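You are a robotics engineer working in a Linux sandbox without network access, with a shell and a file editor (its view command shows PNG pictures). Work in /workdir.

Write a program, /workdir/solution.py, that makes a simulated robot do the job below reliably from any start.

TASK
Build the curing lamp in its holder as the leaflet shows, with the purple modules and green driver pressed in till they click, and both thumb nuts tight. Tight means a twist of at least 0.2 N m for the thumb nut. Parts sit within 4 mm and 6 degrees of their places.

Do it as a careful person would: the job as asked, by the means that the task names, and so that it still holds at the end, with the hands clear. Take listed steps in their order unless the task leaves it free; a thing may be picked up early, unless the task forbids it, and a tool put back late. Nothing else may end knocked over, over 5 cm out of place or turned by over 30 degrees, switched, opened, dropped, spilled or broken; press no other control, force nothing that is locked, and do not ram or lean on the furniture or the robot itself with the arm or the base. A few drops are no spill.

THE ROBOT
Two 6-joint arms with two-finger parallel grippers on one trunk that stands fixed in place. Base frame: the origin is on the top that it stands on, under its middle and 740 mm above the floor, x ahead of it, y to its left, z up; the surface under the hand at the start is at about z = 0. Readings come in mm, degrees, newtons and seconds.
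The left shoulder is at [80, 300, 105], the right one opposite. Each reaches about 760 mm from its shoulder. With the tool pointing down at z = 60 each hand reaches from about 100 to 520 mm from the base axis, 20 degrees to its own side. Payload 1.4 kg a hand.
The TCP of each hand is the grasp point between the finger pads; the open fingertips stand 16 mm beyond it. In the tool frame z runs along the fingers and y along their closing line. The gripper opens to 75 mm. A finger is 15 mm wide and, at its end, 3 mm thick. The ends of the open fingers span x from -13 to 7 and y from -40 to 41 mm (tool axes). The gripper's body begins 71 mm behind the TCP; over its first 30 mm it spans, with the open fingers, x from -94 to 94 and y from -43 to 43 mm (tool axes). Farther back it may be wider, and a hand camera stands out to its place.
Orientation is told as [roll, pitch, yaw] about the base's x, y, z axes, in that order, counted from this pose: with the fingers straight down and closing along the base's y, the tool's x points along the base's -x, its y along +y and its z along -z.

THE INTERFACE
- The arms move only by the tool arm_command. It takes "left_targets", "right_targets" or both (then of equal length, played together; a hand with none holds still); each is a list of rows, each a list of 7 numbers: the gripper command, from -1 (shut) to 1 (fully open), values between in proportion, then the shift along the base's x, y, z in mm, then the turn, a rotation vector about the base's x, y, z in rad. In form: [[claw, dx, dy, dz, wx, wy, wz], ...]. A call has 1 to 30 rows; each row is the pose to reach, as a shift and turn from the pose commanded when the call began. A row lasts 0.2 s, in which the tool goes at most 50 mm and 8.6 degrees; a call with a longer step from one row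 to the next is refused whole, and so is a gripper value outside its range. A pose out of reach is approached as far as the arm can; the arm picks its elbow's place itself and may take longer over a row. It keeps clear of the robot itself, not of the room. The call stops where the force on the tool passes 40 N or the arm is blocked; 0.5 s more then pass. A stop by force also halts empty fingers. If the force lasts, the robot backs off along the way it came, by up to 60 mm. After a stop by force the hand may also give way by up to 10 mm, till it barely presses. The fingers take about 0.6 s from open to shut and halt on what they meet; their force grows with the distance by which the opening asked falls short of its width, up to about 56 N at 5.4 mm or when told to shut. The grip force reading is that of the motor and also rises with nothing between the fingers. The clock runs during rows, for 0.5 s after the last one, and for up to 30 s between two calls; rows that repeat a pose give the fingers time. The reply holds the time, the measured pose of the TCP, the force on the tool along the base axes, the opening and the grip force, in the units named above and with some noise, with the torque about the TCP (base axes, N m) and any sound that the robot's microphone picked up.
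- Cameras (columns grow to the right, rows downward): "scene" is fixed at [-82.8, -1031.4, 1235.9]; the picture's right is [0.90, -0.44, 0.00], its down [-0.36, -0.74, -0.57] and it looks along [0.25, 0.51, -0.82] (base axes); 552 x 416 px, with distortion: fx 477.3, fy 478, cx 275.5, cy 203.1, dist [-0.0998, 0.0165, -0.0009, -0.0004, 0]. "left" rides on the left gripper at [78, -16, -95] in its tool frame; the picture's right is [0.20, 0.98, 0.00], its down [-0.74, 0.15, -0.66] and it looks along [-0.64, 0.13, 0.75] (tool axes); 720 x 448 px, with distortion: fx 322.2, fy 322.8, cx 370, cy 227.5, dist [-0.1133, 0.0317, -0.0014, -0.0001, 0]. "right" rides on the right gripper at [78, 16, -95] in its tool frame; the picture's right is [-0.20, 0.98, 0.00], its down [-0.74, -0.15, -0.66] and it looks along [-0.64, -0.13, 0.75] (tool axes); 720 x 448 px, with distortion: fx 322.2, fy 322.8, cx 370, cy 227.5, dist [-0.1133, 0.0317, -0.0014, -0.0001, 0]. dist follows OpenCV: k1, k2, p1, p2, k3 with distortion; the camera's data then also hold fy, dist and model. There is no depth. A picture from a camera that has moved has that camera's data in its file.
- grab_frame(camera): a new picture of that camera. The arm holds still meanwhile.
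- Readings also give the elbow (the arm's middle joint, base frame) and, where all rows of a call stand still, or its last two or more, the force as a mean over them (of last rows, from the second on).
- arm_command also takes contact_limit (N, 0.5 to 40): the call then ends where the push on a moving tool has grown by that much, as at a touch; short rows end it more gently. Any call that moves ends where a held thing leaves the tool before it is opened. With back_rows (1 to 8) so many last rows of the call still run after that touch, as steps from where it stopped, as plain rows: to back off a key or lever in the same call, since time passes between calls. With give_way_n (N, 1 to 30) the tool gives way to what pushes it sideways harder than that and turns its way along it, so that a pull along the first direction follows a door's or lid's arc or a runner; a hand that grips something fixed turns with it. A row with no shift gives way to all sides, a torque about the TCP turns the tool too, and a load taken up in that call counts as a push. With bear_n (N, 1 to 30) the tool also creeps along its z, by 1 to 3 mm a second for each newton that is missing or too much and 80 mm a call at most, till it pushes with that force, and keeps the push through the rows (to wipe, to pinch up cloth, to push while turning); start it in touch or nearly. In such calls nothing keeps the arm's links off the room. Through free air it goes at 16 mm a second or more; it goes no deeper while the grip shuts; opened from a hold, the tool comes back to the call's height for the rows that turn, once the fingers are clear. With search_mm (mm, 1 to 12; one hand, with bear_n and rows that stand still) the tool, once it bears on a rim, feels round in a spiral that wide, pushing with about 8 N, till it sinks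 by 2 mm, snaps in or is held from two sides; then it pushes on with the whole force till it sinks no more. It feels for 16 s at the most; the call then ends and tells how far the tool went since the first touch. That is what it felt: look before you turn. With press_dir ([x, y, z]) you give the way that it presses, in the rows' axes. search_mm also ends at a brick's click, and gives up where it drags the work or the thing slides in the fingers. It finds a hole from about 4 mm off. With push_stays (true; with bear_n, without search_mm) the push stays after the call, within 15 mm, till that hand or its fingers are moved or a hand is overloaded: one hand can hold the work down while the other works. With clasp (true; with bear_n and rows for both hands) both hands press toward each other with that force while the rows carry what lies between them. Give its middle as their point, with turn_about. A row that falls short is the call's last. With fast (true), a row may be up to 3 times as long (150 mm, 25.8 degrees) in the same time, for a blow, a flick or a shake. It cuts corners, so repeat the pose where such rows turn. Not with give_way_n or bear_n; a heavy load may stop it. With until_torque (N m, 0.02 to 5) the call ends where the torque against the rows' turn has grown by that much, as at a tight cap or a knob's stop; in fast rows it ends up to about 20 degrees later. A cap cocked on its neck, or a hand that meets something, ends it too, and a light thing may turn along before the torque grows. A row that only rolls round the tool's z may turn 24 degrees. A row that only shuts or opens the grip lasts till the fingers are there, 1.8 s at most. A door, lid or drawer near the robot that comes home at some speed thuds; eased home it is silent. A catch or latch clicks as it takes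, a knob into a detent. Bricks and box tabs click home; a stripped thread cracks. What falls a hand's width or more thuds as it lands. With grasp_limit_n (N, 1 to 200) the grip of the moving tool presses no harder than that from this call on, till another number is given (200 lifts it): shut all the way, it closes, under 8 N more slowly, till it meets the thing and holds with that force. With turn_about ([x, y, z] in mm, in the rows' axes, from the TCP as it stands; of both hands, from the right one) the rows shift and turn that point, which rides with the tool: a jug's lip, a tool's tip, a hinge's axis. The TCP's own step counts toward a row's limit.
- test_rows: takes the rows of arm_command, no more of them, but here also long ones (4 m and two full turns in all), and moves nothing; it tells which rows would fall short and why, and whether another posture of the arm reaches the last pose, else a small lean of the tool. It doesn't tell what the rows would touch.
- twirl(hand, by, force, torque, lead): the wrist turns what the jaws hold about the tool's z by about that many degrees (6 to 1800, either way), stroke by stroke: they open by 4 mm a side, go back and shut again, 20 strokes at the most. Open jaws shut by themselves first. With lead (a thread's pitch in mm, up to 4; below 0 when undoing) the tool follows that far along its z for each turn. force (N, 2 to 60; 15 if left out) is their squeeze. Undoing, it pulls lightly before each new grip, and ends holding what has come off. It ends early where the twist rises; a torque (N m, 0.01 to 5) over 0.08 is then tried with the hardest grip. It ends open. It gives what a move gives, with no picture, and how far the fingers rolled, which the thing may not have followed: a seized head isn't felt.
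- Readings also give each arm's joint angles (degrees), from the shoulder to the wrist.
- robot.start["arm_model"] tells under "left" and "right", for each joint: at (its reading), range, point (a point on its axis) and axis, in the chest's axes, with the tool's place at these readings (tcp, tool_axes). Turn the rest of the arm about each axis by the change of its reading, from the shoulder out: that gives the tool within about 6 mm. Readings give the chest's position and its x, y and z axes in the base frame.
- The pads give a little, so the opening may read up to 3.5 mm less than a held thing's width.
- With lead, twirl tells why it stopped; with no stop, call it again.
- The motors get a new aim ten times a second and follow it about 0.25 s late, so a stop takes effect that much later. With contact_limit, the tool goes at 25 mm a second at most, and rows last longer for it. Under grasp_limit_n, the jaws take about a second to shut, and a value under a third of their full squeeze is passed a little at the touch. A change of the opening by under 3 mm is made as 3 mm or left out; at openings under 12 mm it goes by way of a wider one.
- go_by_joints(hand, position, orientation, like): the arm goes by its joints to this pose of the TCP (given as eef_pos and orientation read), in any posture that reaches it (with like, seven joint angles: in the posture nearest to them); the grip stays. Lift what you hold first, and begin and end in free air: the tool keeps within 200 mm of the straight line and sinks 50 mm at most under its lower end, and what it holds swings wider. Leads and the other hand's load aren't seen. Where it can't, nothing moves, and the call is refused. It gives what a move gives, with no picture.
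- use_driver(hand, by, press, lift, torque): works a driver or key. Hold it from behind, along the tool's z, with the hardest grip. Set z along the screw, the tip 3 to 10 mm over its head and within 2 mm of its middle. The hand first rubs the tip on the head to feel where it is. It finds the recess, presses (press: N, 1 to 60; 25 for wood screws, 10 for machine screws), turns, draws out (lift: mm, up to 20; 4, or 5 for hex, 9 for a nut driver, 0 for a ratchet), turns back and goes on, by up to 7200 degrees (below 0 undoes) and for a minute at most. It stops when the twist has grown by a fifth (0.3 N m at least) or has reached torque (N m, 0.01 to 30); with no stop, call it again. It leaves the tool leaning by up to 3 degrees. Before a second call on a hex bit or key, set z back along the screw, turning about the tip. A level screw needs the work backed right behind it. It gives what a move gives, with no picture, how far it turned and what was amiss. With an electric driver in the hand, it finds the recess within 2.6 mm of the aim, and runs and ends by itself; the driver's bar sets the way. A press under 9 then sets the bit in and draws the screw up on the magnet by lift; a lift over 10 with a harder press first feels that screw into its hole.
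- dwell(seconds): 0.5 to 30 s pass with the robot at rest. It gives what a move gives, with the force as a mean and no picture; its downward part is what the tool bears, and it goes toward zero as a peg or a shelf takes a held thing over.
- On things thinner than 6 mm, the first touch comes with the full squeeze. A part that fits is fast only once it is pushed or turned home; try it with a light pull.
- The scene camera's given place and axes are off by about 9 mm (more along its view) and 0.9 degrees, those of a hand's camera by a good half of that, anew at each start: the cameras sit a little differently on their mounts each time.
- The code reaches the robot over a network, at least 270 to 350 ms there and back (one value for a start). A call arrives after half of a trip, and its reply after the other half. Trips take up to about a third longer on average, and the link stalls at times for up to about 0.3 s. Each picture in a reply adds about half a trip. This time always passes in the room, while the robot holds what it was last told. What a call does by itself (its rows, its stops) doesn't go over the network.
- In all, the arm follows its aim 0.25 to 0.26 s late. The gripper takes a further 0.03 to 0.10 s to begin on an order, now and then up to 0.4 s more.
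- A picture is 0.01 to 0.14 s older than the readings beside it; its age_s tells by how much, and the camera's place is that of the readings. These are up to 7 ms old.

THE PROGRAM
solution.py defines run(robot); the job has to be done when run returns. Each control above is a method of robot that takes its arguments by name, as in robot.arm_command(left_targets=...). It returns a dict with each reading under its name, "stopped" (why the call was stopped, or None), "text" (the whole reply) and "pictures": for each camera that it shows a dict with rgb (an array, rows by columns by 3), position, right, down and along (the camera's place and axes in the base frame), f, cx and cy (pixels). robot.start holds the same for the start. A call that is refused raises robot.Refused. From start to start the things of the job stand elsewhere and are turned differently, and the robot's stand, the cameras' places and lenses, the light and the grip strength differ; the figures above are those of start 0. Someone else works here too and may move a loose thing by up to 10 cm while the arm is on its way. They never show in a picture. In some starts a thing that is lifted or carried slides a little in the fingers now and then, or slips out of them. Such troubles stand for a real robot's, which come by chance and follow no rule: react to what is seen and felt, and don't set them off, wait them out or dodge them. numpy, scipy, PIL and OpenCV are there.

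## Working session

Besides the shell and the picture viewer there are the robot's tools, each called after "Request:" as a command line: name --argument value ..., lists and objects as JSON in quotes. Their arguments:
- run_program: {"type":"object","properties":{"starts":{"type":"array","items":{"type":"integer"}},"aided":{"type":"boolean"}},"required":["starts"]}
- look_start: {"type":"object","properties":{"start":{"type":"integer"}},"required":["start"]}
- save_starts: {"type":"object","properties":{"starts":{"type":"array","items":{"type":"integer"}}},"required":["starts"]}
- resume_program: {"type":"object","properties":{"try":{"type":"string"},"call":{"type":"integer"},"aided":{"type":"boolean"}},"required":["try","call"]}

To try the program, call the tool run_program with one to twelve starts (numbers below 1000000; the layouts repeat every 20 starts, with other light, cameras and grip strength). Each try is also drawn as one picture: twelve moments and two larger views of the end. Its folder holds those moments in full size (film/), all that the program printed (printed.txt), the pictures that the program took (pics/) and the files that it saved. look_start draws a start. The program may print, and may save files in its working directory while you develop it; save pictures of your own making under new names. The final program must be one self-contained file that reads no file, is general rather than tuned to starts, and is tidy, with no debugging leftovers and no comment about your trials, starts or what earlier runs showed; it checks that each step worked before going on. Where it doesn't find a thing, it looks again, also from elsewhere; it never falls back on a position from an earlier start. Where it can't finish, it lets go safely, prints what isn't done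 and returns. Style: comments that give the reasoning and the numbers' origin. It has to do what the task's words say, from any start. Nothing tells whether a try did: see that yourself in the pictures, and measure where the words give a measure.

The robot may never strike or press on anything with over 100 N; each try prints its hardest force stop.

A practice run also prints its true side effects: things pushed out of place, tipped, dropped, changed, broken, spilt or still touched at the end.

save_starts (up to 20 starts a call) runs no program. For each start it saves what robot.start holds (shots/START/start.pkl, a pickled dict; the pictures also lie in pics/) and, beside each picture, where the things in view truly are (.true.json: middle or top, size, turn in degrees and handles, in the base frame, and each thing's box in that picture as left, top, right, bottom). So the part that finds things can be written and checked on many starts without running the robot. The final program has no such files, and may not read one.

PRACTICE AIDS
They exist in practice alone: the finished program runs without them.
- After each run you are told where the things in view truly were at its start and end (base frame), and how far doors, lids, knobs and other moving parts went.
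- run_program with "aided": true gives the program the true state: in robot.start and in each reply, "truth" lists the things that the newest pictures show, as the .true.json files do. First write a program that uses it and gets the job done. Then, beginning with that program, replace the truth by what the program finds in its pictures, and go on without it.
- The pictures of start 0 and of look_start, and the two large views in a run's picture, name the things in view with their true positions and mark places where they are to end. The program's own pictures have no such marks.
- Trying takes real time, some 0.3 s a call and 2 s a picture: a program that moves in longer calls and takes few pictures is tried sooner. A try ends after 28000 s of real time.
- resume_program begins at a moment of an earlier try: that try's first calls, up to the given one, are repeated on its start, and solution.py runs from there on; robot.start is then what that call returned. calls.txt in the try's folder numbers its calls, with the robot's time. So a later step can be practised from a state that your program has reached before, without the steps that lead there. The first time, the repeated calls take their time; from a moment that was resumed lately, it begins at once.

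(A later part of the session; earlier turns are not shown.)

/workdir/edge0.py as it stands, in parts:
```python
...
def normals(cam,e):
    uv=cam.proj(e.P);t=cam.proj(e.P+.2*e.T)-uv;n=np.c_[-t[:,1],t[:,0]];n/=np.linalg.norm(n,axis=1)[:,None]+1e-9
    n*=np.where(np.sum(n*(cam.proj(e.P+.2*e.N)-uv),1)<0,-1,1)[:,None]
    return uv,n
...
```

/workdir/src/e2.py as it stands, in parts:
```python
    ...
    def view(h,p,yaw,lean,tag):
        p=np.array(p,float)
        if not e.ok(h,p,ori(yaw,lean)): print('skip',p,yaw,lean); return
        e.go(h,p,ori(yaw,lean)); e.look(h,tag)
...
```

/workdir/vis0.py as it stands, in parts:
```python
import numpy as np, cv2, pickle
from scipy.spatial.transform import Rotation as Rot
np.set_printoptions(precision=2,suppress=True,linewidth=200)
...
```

View /workdir/v/a.png

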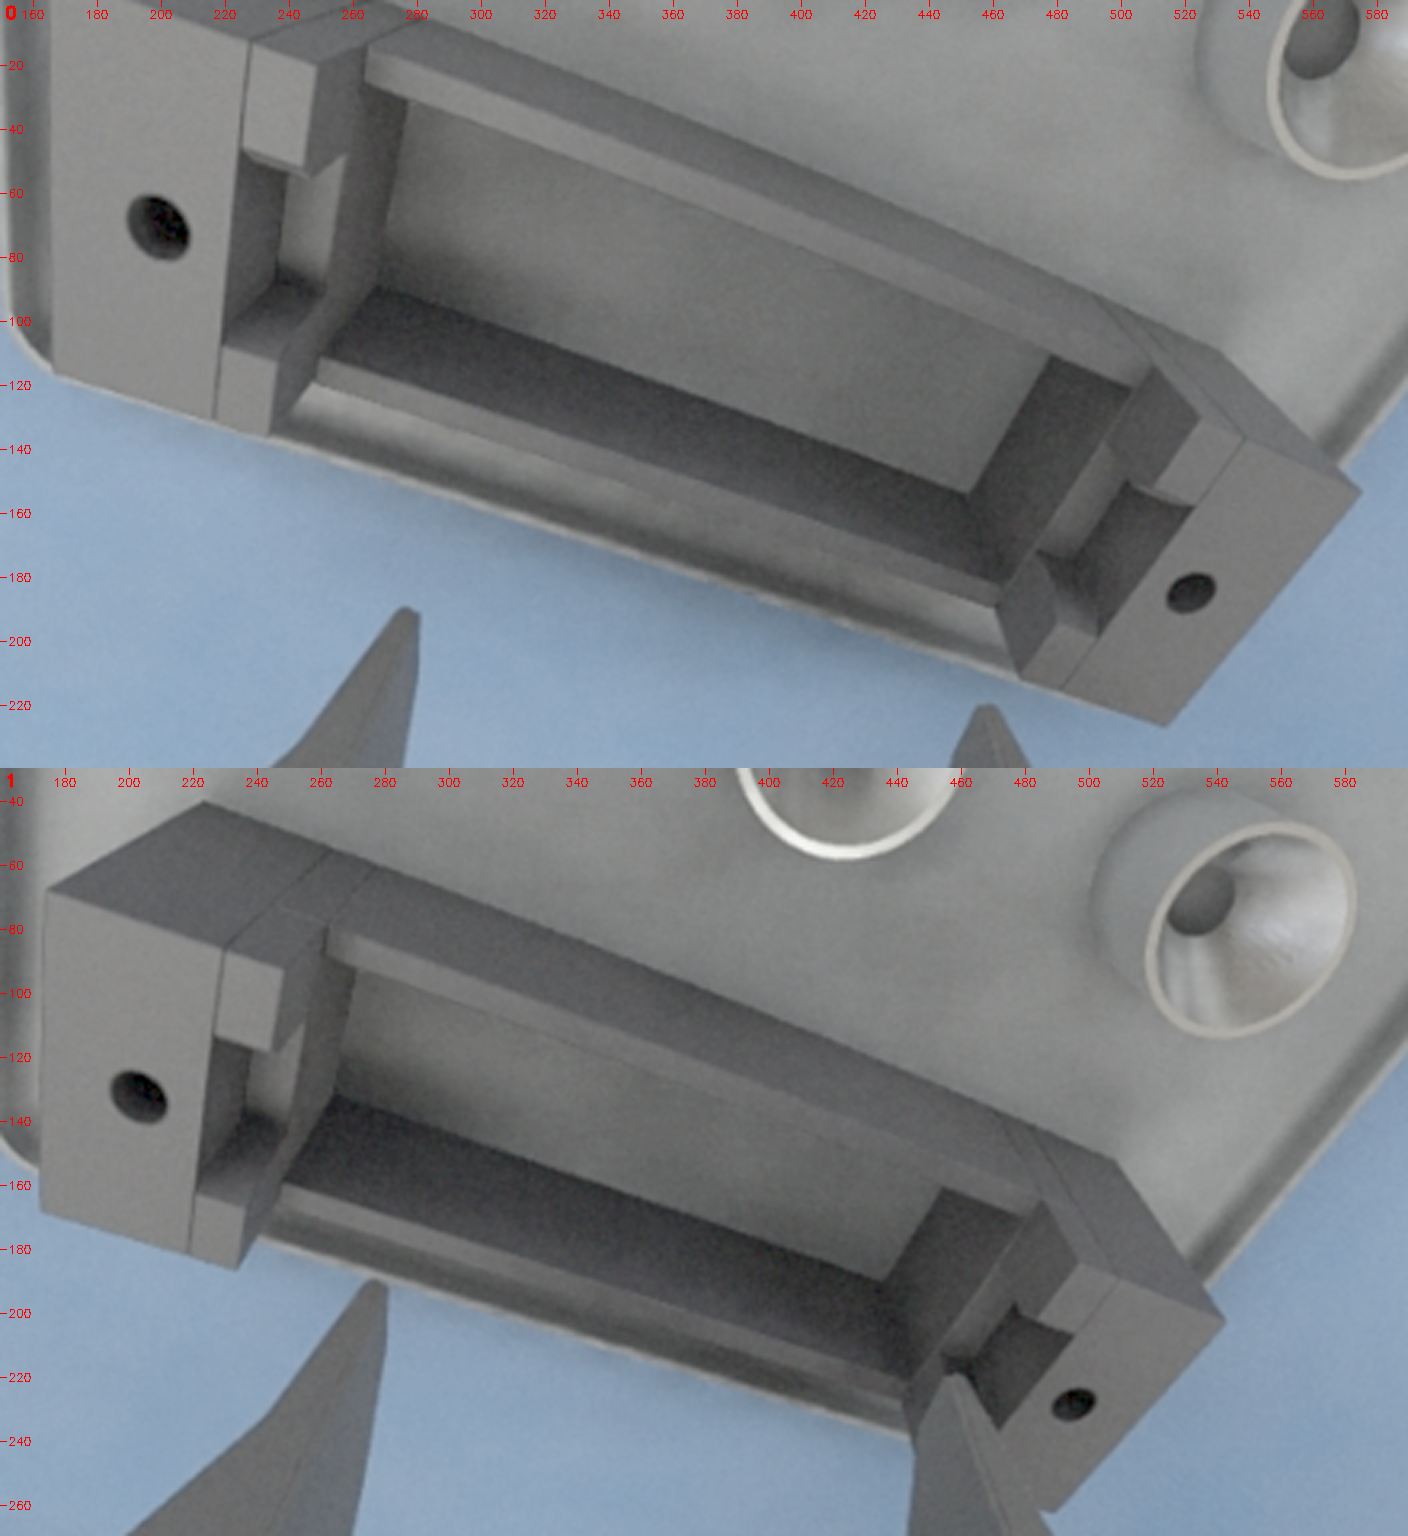

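View /workdir/v/b.png

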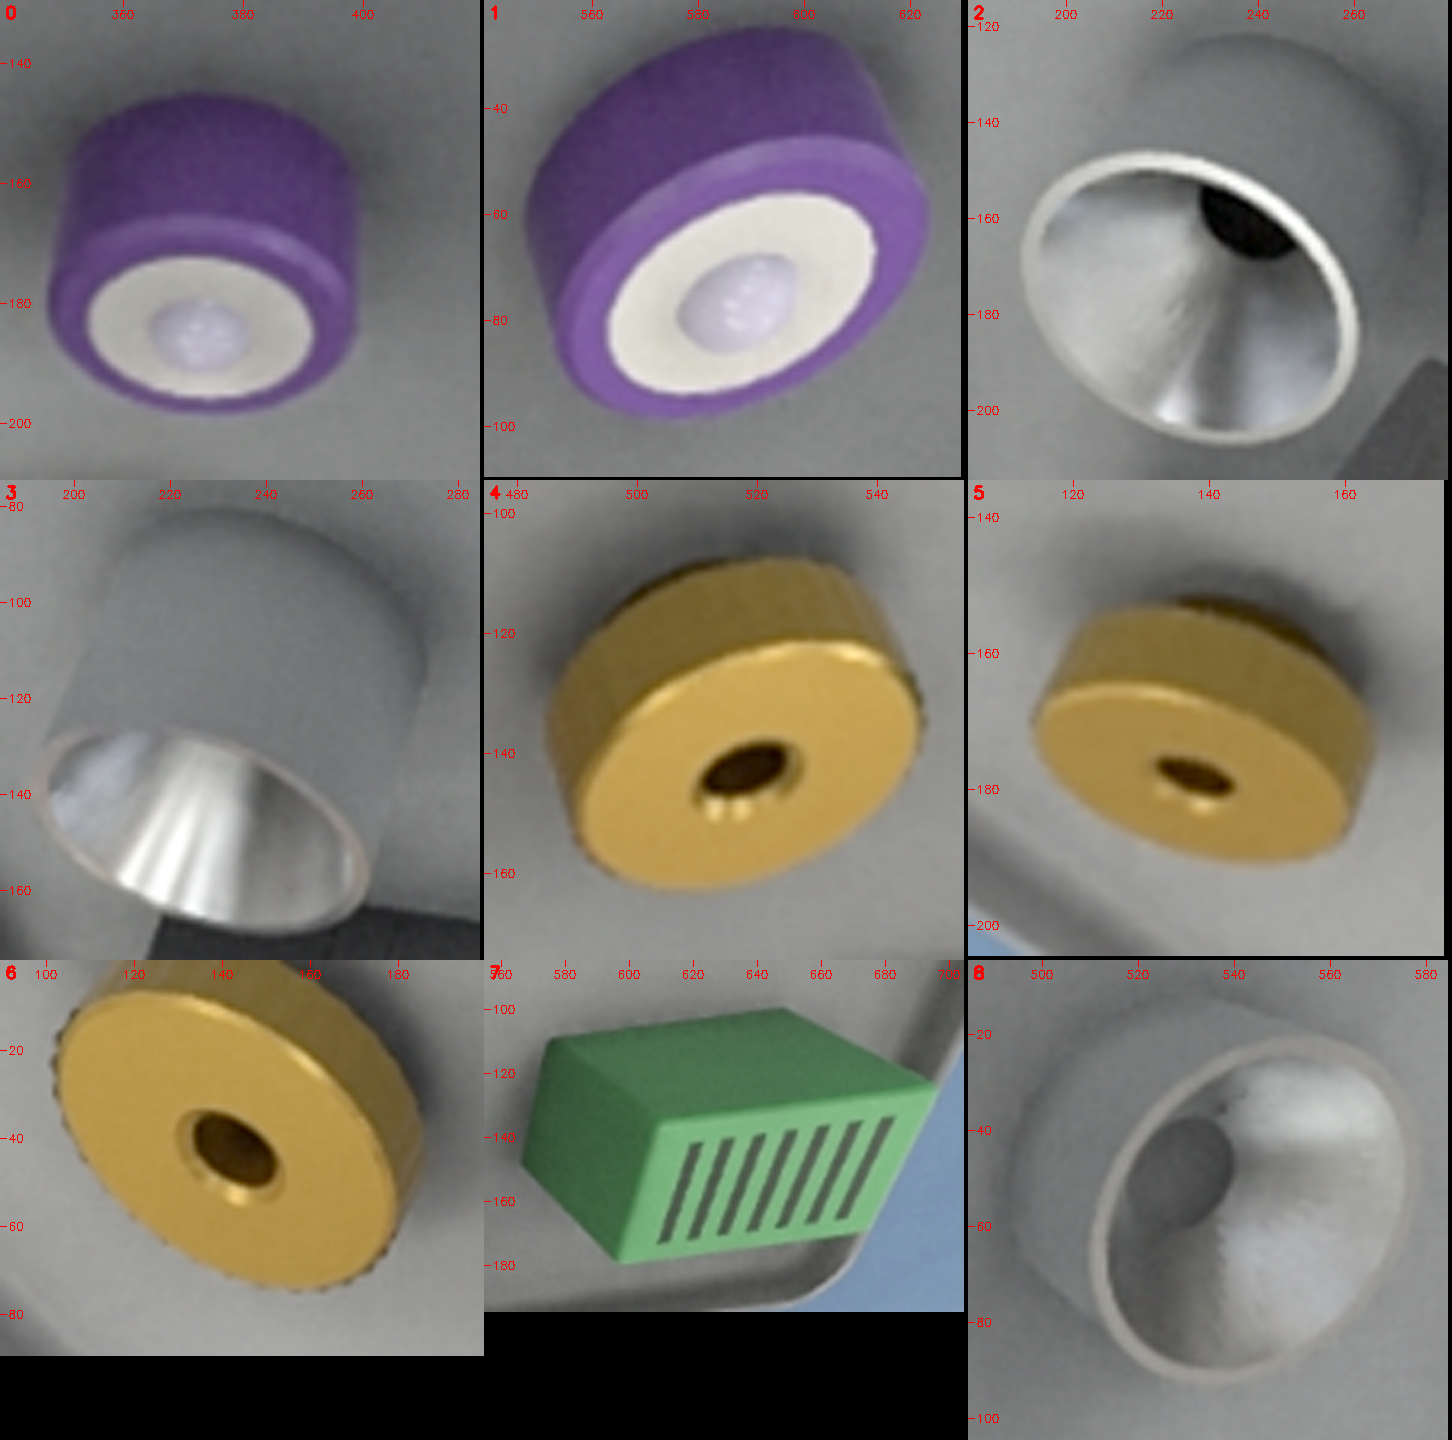

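```bash
cd /workdir; cat > src/a_geom.py <<'EOF'
import cv2
import numpy as np
from scipy.spatial.transform import Rotation

# ---------------------------------------------------------------------------
# Rigid frames (4 x 4 matrices, millimetres)
# ---------------------------------------------------------------------------

X, Y, Z = np.eye(3)
DEG = np.pi / 180


def turn(vector):
    """Rotation matrix of a rotation vector in rad."""
    return cv2.Rodrigues(np.asarray(vector, float))[0]


def turn_vector(rotation):
    return Rotation.from_matrix(rotation).as_rotvec()


def frame(place=(0, 0, 0), rotation=np.eye(3)):
    pose = np.eye(4)
    pose[:3, :3], pose[:3, 3] = rotation, place
    return pose


def upright(place, yaw=0.0):
    return frame(place, turn(Z * yaw * DEG))


def inverse(pose):
    return frame(-pose[:3, :3].T @ pose[:3, 3], pose[:3, :3].T)


def apply(pose, points):
    return np.asarray(points, float) @ pose[:3, :3].T + pose[:3, 3]


def nudge(step):
    """Frame of a small step: three shifts in mm and three turns in degrees."""
    return frame(step[:3], turn(np.asarray(step[3:], float) * DEG))


def step_of(pose):
    return np.r_[pose[:3, 3], turn_vector(pose[:3, :3]) / DEG]


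def shifted(pose, shift):
    return frame(pose[:3, 3] + shift, pose[:3, :3])


def yaw_of(pose):
    return np.arctan2(pose[1, 0] - pose[0, 1], pose[0, 0] + pose[1, 1]) / DEG


def tilt_of(pose):
    return np.arccos(np.clip(pose[2, 2], -1, 1)) / DEG


def wrap(angle, period=360):
    return (angle + period / 2) % period - period / 2


def unit(vector):
    return vector / (np.linalg.norm(vector, axis=-1, keepdims=True) + 1e-12)


def dot(a, b):
    return np.sum(a * b, axis=-1)


EOF
cat > src/b_shape.py <<'EOF'
# ---------------------------------------------------------------------------
# Shapes: what a thing fills, and the edges by which a camera knows it
# ---------------------------------------------------------------------------

# Colour weights (red, green, blue). An edge names the weights whose sum rises
# as one steps over it, out of the thing or the mark.
DARK = np.array([1, 1, 1]) / 3
BRIGHT = -DARK
GOLD = np.array([-0.5, -0.3, 0.8])
ORANGE = np.array([-0.8, 0.0, 0.8])
PURPLE = np.array([-0.5, 1.0, -0.5])
GREEN = np.array([0.6, -1.0, 0.4])
ON_BLUE = np.array([-0.8, 0.0, 0.8])
ANY = np.zeros(3)  # a step of either sign and any colour


class Shape:
    """Convex solids and sample points on edges, in the thing's own frame.

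    A sample has a place, a tangent, an outward direction, the normals of the
    two faces that meet there, and colour weights. It shows as an outline where
    just one of the faces is turned to the eye. A mark on a face gives that
    face's normal and a zero vector, so the same rule serves for both.
    """

    def __init__(self, spacing=4.0):
        self.spacing = spacing
        self.samples = np.zeros((0, 6, 3))
        self.solids = []
        self.corners = []
        self.rollers = []

    def add(self, *fields):
        self.samples = np.concatenate([self.samples, np.stack(np.broadcast_arrays(*fields), 1)])

    def line(self, start, end, face, other, colour, out=None):
        start, end = np.array(start, float), np.array(end, float)
        length = np.linalg.norm(end - start)
        count = max(2, int(length / self.spacing))
        margin = min(0.3, 1.5 / length)  # corners are blurred in a picture
        along = np.linspace(margin, 1 - margin, count)[:, None]
        out = face + other if out is None else out
        self.add(start + along * (end - start), (end - start) / length, out, face, other, colour)

    def circle(self, middle, radius, colour, face=Z, hollow=False, mark=False):
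        """The edge between a flat face and a round wall, or a round mark."""
        count = max(12, int(2 * np.pi * radius / self.spacing))
        angle = np.arange(count)[:, None] * 2 * np.pi / count
        first = Z if abs(face[2]) < 0.5 else Y
        radial = np.cos(angle) * np.cross(first, face) + np.sin(angle) * first
        wall = -radial if hollow else radial
        self.add(middle + radius * radial, np.cross(face, radial), wall if mark else wall + face,
                 face, 0 * wall if mark else wall, colour)

    def rectangle(self, middle, half, colour, face=Z, hollow=False, mark=False):
        """The same for a level rectangle."""
        for out, across in ((X, Y), (-X, Y), (Y, X), (-Y, X)):
            centre = middle + out * (np.abs(out[:2]) @ half)
            reach = across * (across[:2] @ half)
            wall = -out if hollow else out
            self.line(centre - reach, centre + reach, face, 0 * wall if mark else wall, colour,
                      wall if mark else None)

    def fill(self, corners):
        """Adds the convex hull of the corners as a solid."""
        planes = ConvexHull(corners).equations
        self.solids.append(planes[np.unique(planes.round(4), axis=0, return_index=True)[1]])
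        self.corners.append(np.array(corners, float))

    def box(self, low, high, colour=None):
        low, high = np.minimum(low, high).astype(float), np.maximum(low, high).astype(float)
        self.fill([np.where(pick, high, low) for pick in np.ndindex(2, 2, 2)])
        if colour is None:
            return
        for along in range(3):
            first, second = (along + 1) % 3, (along + 2) % 3
            for a, b in np.ndindex(2, 2):
                start = low.copy()
                start[first], start[second] = (low, high)[a][first], (low, high)[b][second]
                end = start.copy()
                end[along] = high[along]
                self.line(start, end, (2 * a - 1) * np.eye(3)[first], (2 * b - 1) * np.eye(3)[second], colour)

    def roller(self, start, end, radius, colour=None, ends=True, solid=True):
        """A cylinder. Where its sides show depends on the eye, so they are kept apart."""
        start, end = np.array(start, float), np.array(end, float)
        axis = unit(end - start)
        if solid:
            angle = np.arange(12)[:, None] * np.pi / 6
            first = Z if abs(axis[2]) < 0.5 else Y
            ring = radius * (np.cos(angle) * np.cross(first, axis) + np.sin(angle) * first)
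            self.fill(np.r_[start + ring, end + ring])
        if colour is not None:
            self.rollers.append((start, end, radius, colour))
            if ends:
                self.circle(start, radius, colour, -axis)
                self.circle(end, radius, colour, axis)

    def seen_from(self, eye):
        """Samples that show from this eye: places, tangents, outward directions, colours."""
        sides = Shape(self.spacing)
        for start, end, radius, colour in self.rollers:
            axis = unit(end - start)
            across = eye - start - axis * dot(eye - start, axis)
            share = min(radius / np.linalg.norm(across), 1.0)
            toward = unit(across)
            for sign in (-1, 1):
                out = share * toward + sign * np.sqrt(1 - share ** 2) * np.cross(axis, toward)
                sides.line(start + radius * out, end + radius * out, toward, -toward, colour, out)
        place, tangent, out, face, other, colour = np.concatenate([self.samples, sides.samples]).transpose(1, 0, 2)
        keep = (dot(face, eye - place) > 0) != (dot(other, eye - place) > 0)
        place, tangent, out, face, other, colour = (a[keep] for a in (place, tangent, out, face, other, colour))
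        # A mark only needs a free view. An outline also needs something other
        # than the thing itself behind it, or it has no contrast.
        mark = ~other.any(axis=1)
        beside = unit(np.cross(tangent, eye - place))
        beside *= np.sign(dot(beside, out))[:, None]
        probe = np.where(mark[:, None], place + 0.5 * face, place + beside)
        keep = ~self.blocks(eye, probe, np.where(mark, 1.0, 9.0))
        return place[keep], tangent[keep], beside[keep], colour[keep]

    def blocks(self, eye, points, reach=1.0, margin=0.0):
        """Whether the line of sight to each point (reach: how far along it) meets a solid."""
        hidden = np.zeros(len(points), bool)
        for planes in self.solids:
            room = margin - planes[:, :3] @ eye - planes[:, 3]
            rate = (points - eye) @ planes[:, :3].T
            cross = room / np.where(np.abs(rate) < 1e-9, 1e-9, rate)
            enter = np.where(rate <= -1e-9, cross, 0).max(axis=1, initial=0)
            leave = np.where(rate > -1e-9, cross, np.inf).min(axis=1)
            hidden |= enter < np.minimum(leave, reach)
        return hidden

    def distance(self, points):
        """Distance of points from the solids; below zero inside, and never too large."""
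        return np.min([(points @ planes[:, :3].T + planes[:, 3]).max(axis=-1) for planes in self.solids], axis=0)


EOF
sed -i 's/^from scipy.spatial.transform import Rotation/from scipy.spatial import ConvexHull\nfrom scipy.spatial.transform import Rotation/' src/a_geom.py
cat > src/d_picture.py <<'EOF'
# ---------------------------------------------------------------------------
# Pictures, and fitting a shape to one
# ---------------------------------------------------------------------------

GAMMA = 1.0


class Picture:
    """A picture with its lens. Points are given in the camera's own frame."""

    def __init__(self, data):
        self.rgb = data['rgb'].astype(np.float32)
        self.light = 255 * (self.rgb / 255) ** GAMMA
        self.size = np.array(self.rgb.shape[1::-1])
        self.focal = np.array([data['f'], data.get('fy', data['f'])])
        self.centre = np.array([data['cx'], data['cy']])
        self.lens = data.get('dist', np.zeros(5))
        axes = np.array([data['right'], data['down'], data['along']]).T
        self.told = frame(data['position'], Rotation.from_matrix(axes).as_matrix())

    def bend(self, flat):
        k1, k2, p1, p2, k3 = self.lens
        x, y = flat[..., 0], flat[..., 1]
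        r2 = np.minimum(x * x + y * y, 3.0)  # the polynomial only holds inside the picture
        gain = 1 + r2 * (k1 + r2 * (k2 + r2 * k3))
        return np.stack([x * gain + 2 * p1 * x * y + p2 * (r2 + 2 * x * x),
                         y * gain + 2 * p2 * x * y + p1 * (r2 + 2 * y * y)], axis=-1)

    def pixels(self, points):
        flat = np.clip(points[..., :2] / np.maximum(points[..., 2:], 1e-3), -9, 9)
        return self.bend(flat) * self.focal + self.centre

    def rays(self, pixels):
        bent = (np.asarray(pixels, float) - self.centre) / self.focal
        flat = bent.copy()
        for _ in range(10):
            flat += bent - self.bend(flat)
        return np.concatenate([flat, np.ones_like(flat[..., :1])], axis=-1)

    def inside(self, pixels, border=4):
        return np.all((pixels > border) & (pixels < self.size - 1 - border), axis=-1)

    def outline(self, shape, pose, covers):
        """The shape's samples that this picture should show, with pixels and normals.

        covers lists (shape, pose) of what may stand in the way, in the camera's frame too.
        """
        place, tangent, out, colour = shape.seen_from(inverse(pose)[:3, 3])
        points = apply(pose, place)
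        pixels = self.pixels(points)
        keep = self.inside(pixels) & (points[:, 2] > 15)
        for cover, where in covers:
            back = inverse(where)
            keep[keep] = ~cover.blocks(back[:3, 3], apply(back, points[keep]), margin=1.0)
        place, tangent, out, colour, pixels = (a[keep] for a in (place, tangent, out, colour, pixels))
        along = unit(self.pixels(apply(pose, place + 0.1 * tangent)) - pixels)
        normal = along[:, ::-1] * [-1, 1]
        normal *= np.sign(dot(normal, self.pixels(apply(pose, place + 0.1 * out)) - pixels))[:, None]
        return place, pixels, normal, colour

    def find_edges(self, pixels, normal, colour, reach):
        """Offset along each normal of the best step of the right colour, and its height."""
        pitch = 0.5
        offsets = np.arange(-reach - 1.5, reach + 1.6, pitch)
        spots = (pixels[:, None, None] + offsets[:, None, None] * normal[:, None, None]
                 + np.array([-1.5, 0, 1.5])[:, None] * (normal[:, ::-1] * [-1, 1])[:, None, None])
        spots = spots.reshape(len(pixels), -1, 2).astype(np.float32)
        profile = cv2.remap(self.light, spots[..., 0], spots[..., 1], cv2.INTER_CUBIC,
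                            borderMode=cv2.BORDER_REPLICATE).reshape(len(pixels), -1, 3, 3).mean(axis=2)
        rise = profile[:, 4:] - profile[:, :-4]
        offsets = offsets[2:-2]
        rise = np.where(colour.any(axis=1)[:, None], dot(rise, colour[:, None]), np.sqrt((rise ** 2).mean(axis=2)))
        peak = (rise[:, 1:-1] >= rise[:, :-2]) & (rise[:, 1:-1] > rise[:, 2:]) & (rise[:, 1:-1] > 0)
        # The root keeps a strong edge far off from outbidding a fair one close by.
        merit = peak * np.sqrt(np.abs(rise[:, 1:-1])) * np.exp(-0.5 * (offsets[1:-1] / reach) ** 2)
        row, best = np.arange(len(pixels)), merit.argmax(axis=1) + 1
        before, height, after = rise[row, best - 1], rise[row, best], rise[row, best + 1]
        fine = np.clip(0.5 * (before - after) / (before - 2 * height + after - 1e-9), -0.5, 0.5)
        return offsets[best] + pitch * fine, np.where(peak.any(axis=1), height, 0)


class Fit:
    """A shape's pose in a picture's camera frame, from its edges and what was expected.

    spread gives the standard deviations of the expectation (mm and degrees, in
    the shape's axes). The result holds the pose, the information that the
    edges alone gave (with the step to their own optimum weighted by it), and
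    the share of the expected edges that were there.
    """

    MIN_STEP = 4.0  # grey levels; the grain of the cameras stays below this
    NOISE = 1.5     # px a sample; far above its scatter, as neighbours err alike

    def __init__(self, picture, shape, expected, spread, covers=(), reach=6, start=None):
        self.pose = expected if start is None else start
        self.information, self.pull = np.zeros((6, 6)), np.zeros(6)
        self.share, self.count = 0.0, 0
        prior = np.diag(1 / np.asarray(spread, float) ** 2)
        for span in [r for r in (20, 14, 9, 6, 4, 3) if r <= reach] + [2, 2]:
            place, pixels, normal, colour = picture.outline(shape, self.pose, covers)
            if len(place) < 8:
                self.share, self.count = 0.0, 0
                return
            offset, height = picture.find_edges(pixels, normal, colour, span)
            trust = np.clip(height / self.MIN_STEP - 1, 0, 2) / 2
            goal = pixels + offset[:, None] * normal
            slope = np.stack([dot(picture.pixels(apply(self.pose @ nudge(step), place)) - pixels, normal) / 0.01
                              for step in 0.01 * np.eye(6)], axis=1)
            for scale in (span, span / 2, span / 4, span / 4):
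                miss = dot(goal - picture.pixels(apply(self.pose, place)), normal)
                weight = trust / (1 + (miss / scale) ** 2) ** 2 / self.NOISE ** 2
                self.information = slope.T @ (slope * weight[:, None])
                self.pull = slope.T @ (weight * miss)
                step = np.linalg.solve(self.information + prior,
                                       self.pull - prior @ step_of(inverse(expected) @ self.pose))
                self.pose = self.pose @ nudge(step)
                self.pull -= self.information @ step
        self.found = (trust > 0) & (np.abs(miss) < 1.0)
        self.place, self.goal, self.normal, self.miss = place, goal, normal, miss
        self.count = int(self.found.sum())
        self.share = self.count / len(place)


EOF
cat > shapes_dev.py <<'EOF'
exec(open('/workdir/src/a_geom.py').read());exec(open('/workdir/src/b_shape.py').read());exec(open('/workdir/src/d_picture.py').read())
import pickle
np.set_printoptions(precision=2,suppress=True,linewidth=200)
V=lambda *a:np.array(a,float)
G={}
G['lamp']=dict(zt=45.5,y0=20.7,pitch=40,gro=7.8,gri=4.9,ro=15.85,ri=12.76,rh=3.75,dy=-104.44,fxo=25.65,fyo=16.5,fxi=23,fyi=14.15,fh=4.6,px=10.5,pa=2.33,pb=6.85,hx=45.2,hy=155.8,hz=5.1,sy=78,sr=3,tx=27.75,ty=124.7,sz=113)
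def lamp(g):
    s=Shape(3);zt=g['zt']
    s.box((-g['tx']+.3,-g['ty']+.3,5),(g['tx']-.3,g['ty']-.3,zt-.1))
    for k in(-1,0,1):
        c=V(0,g['y0']+k*g['pitch'],zt)
        s.circle(c+.2*Z,g['gro'],GOLD,mark=True);s.circle(c+.2*Z,g['gri'],GOLD,hollow=True,mark=True)
        for r,ho in((g['ro'],False),(g['ri'],True)):
            s.circle(c,r,DARK,-Z,ho);s.circle(c+g['rh']*Z,r,DARK,Z,ho)
    return s
EOF
```

```text
(no output)
```

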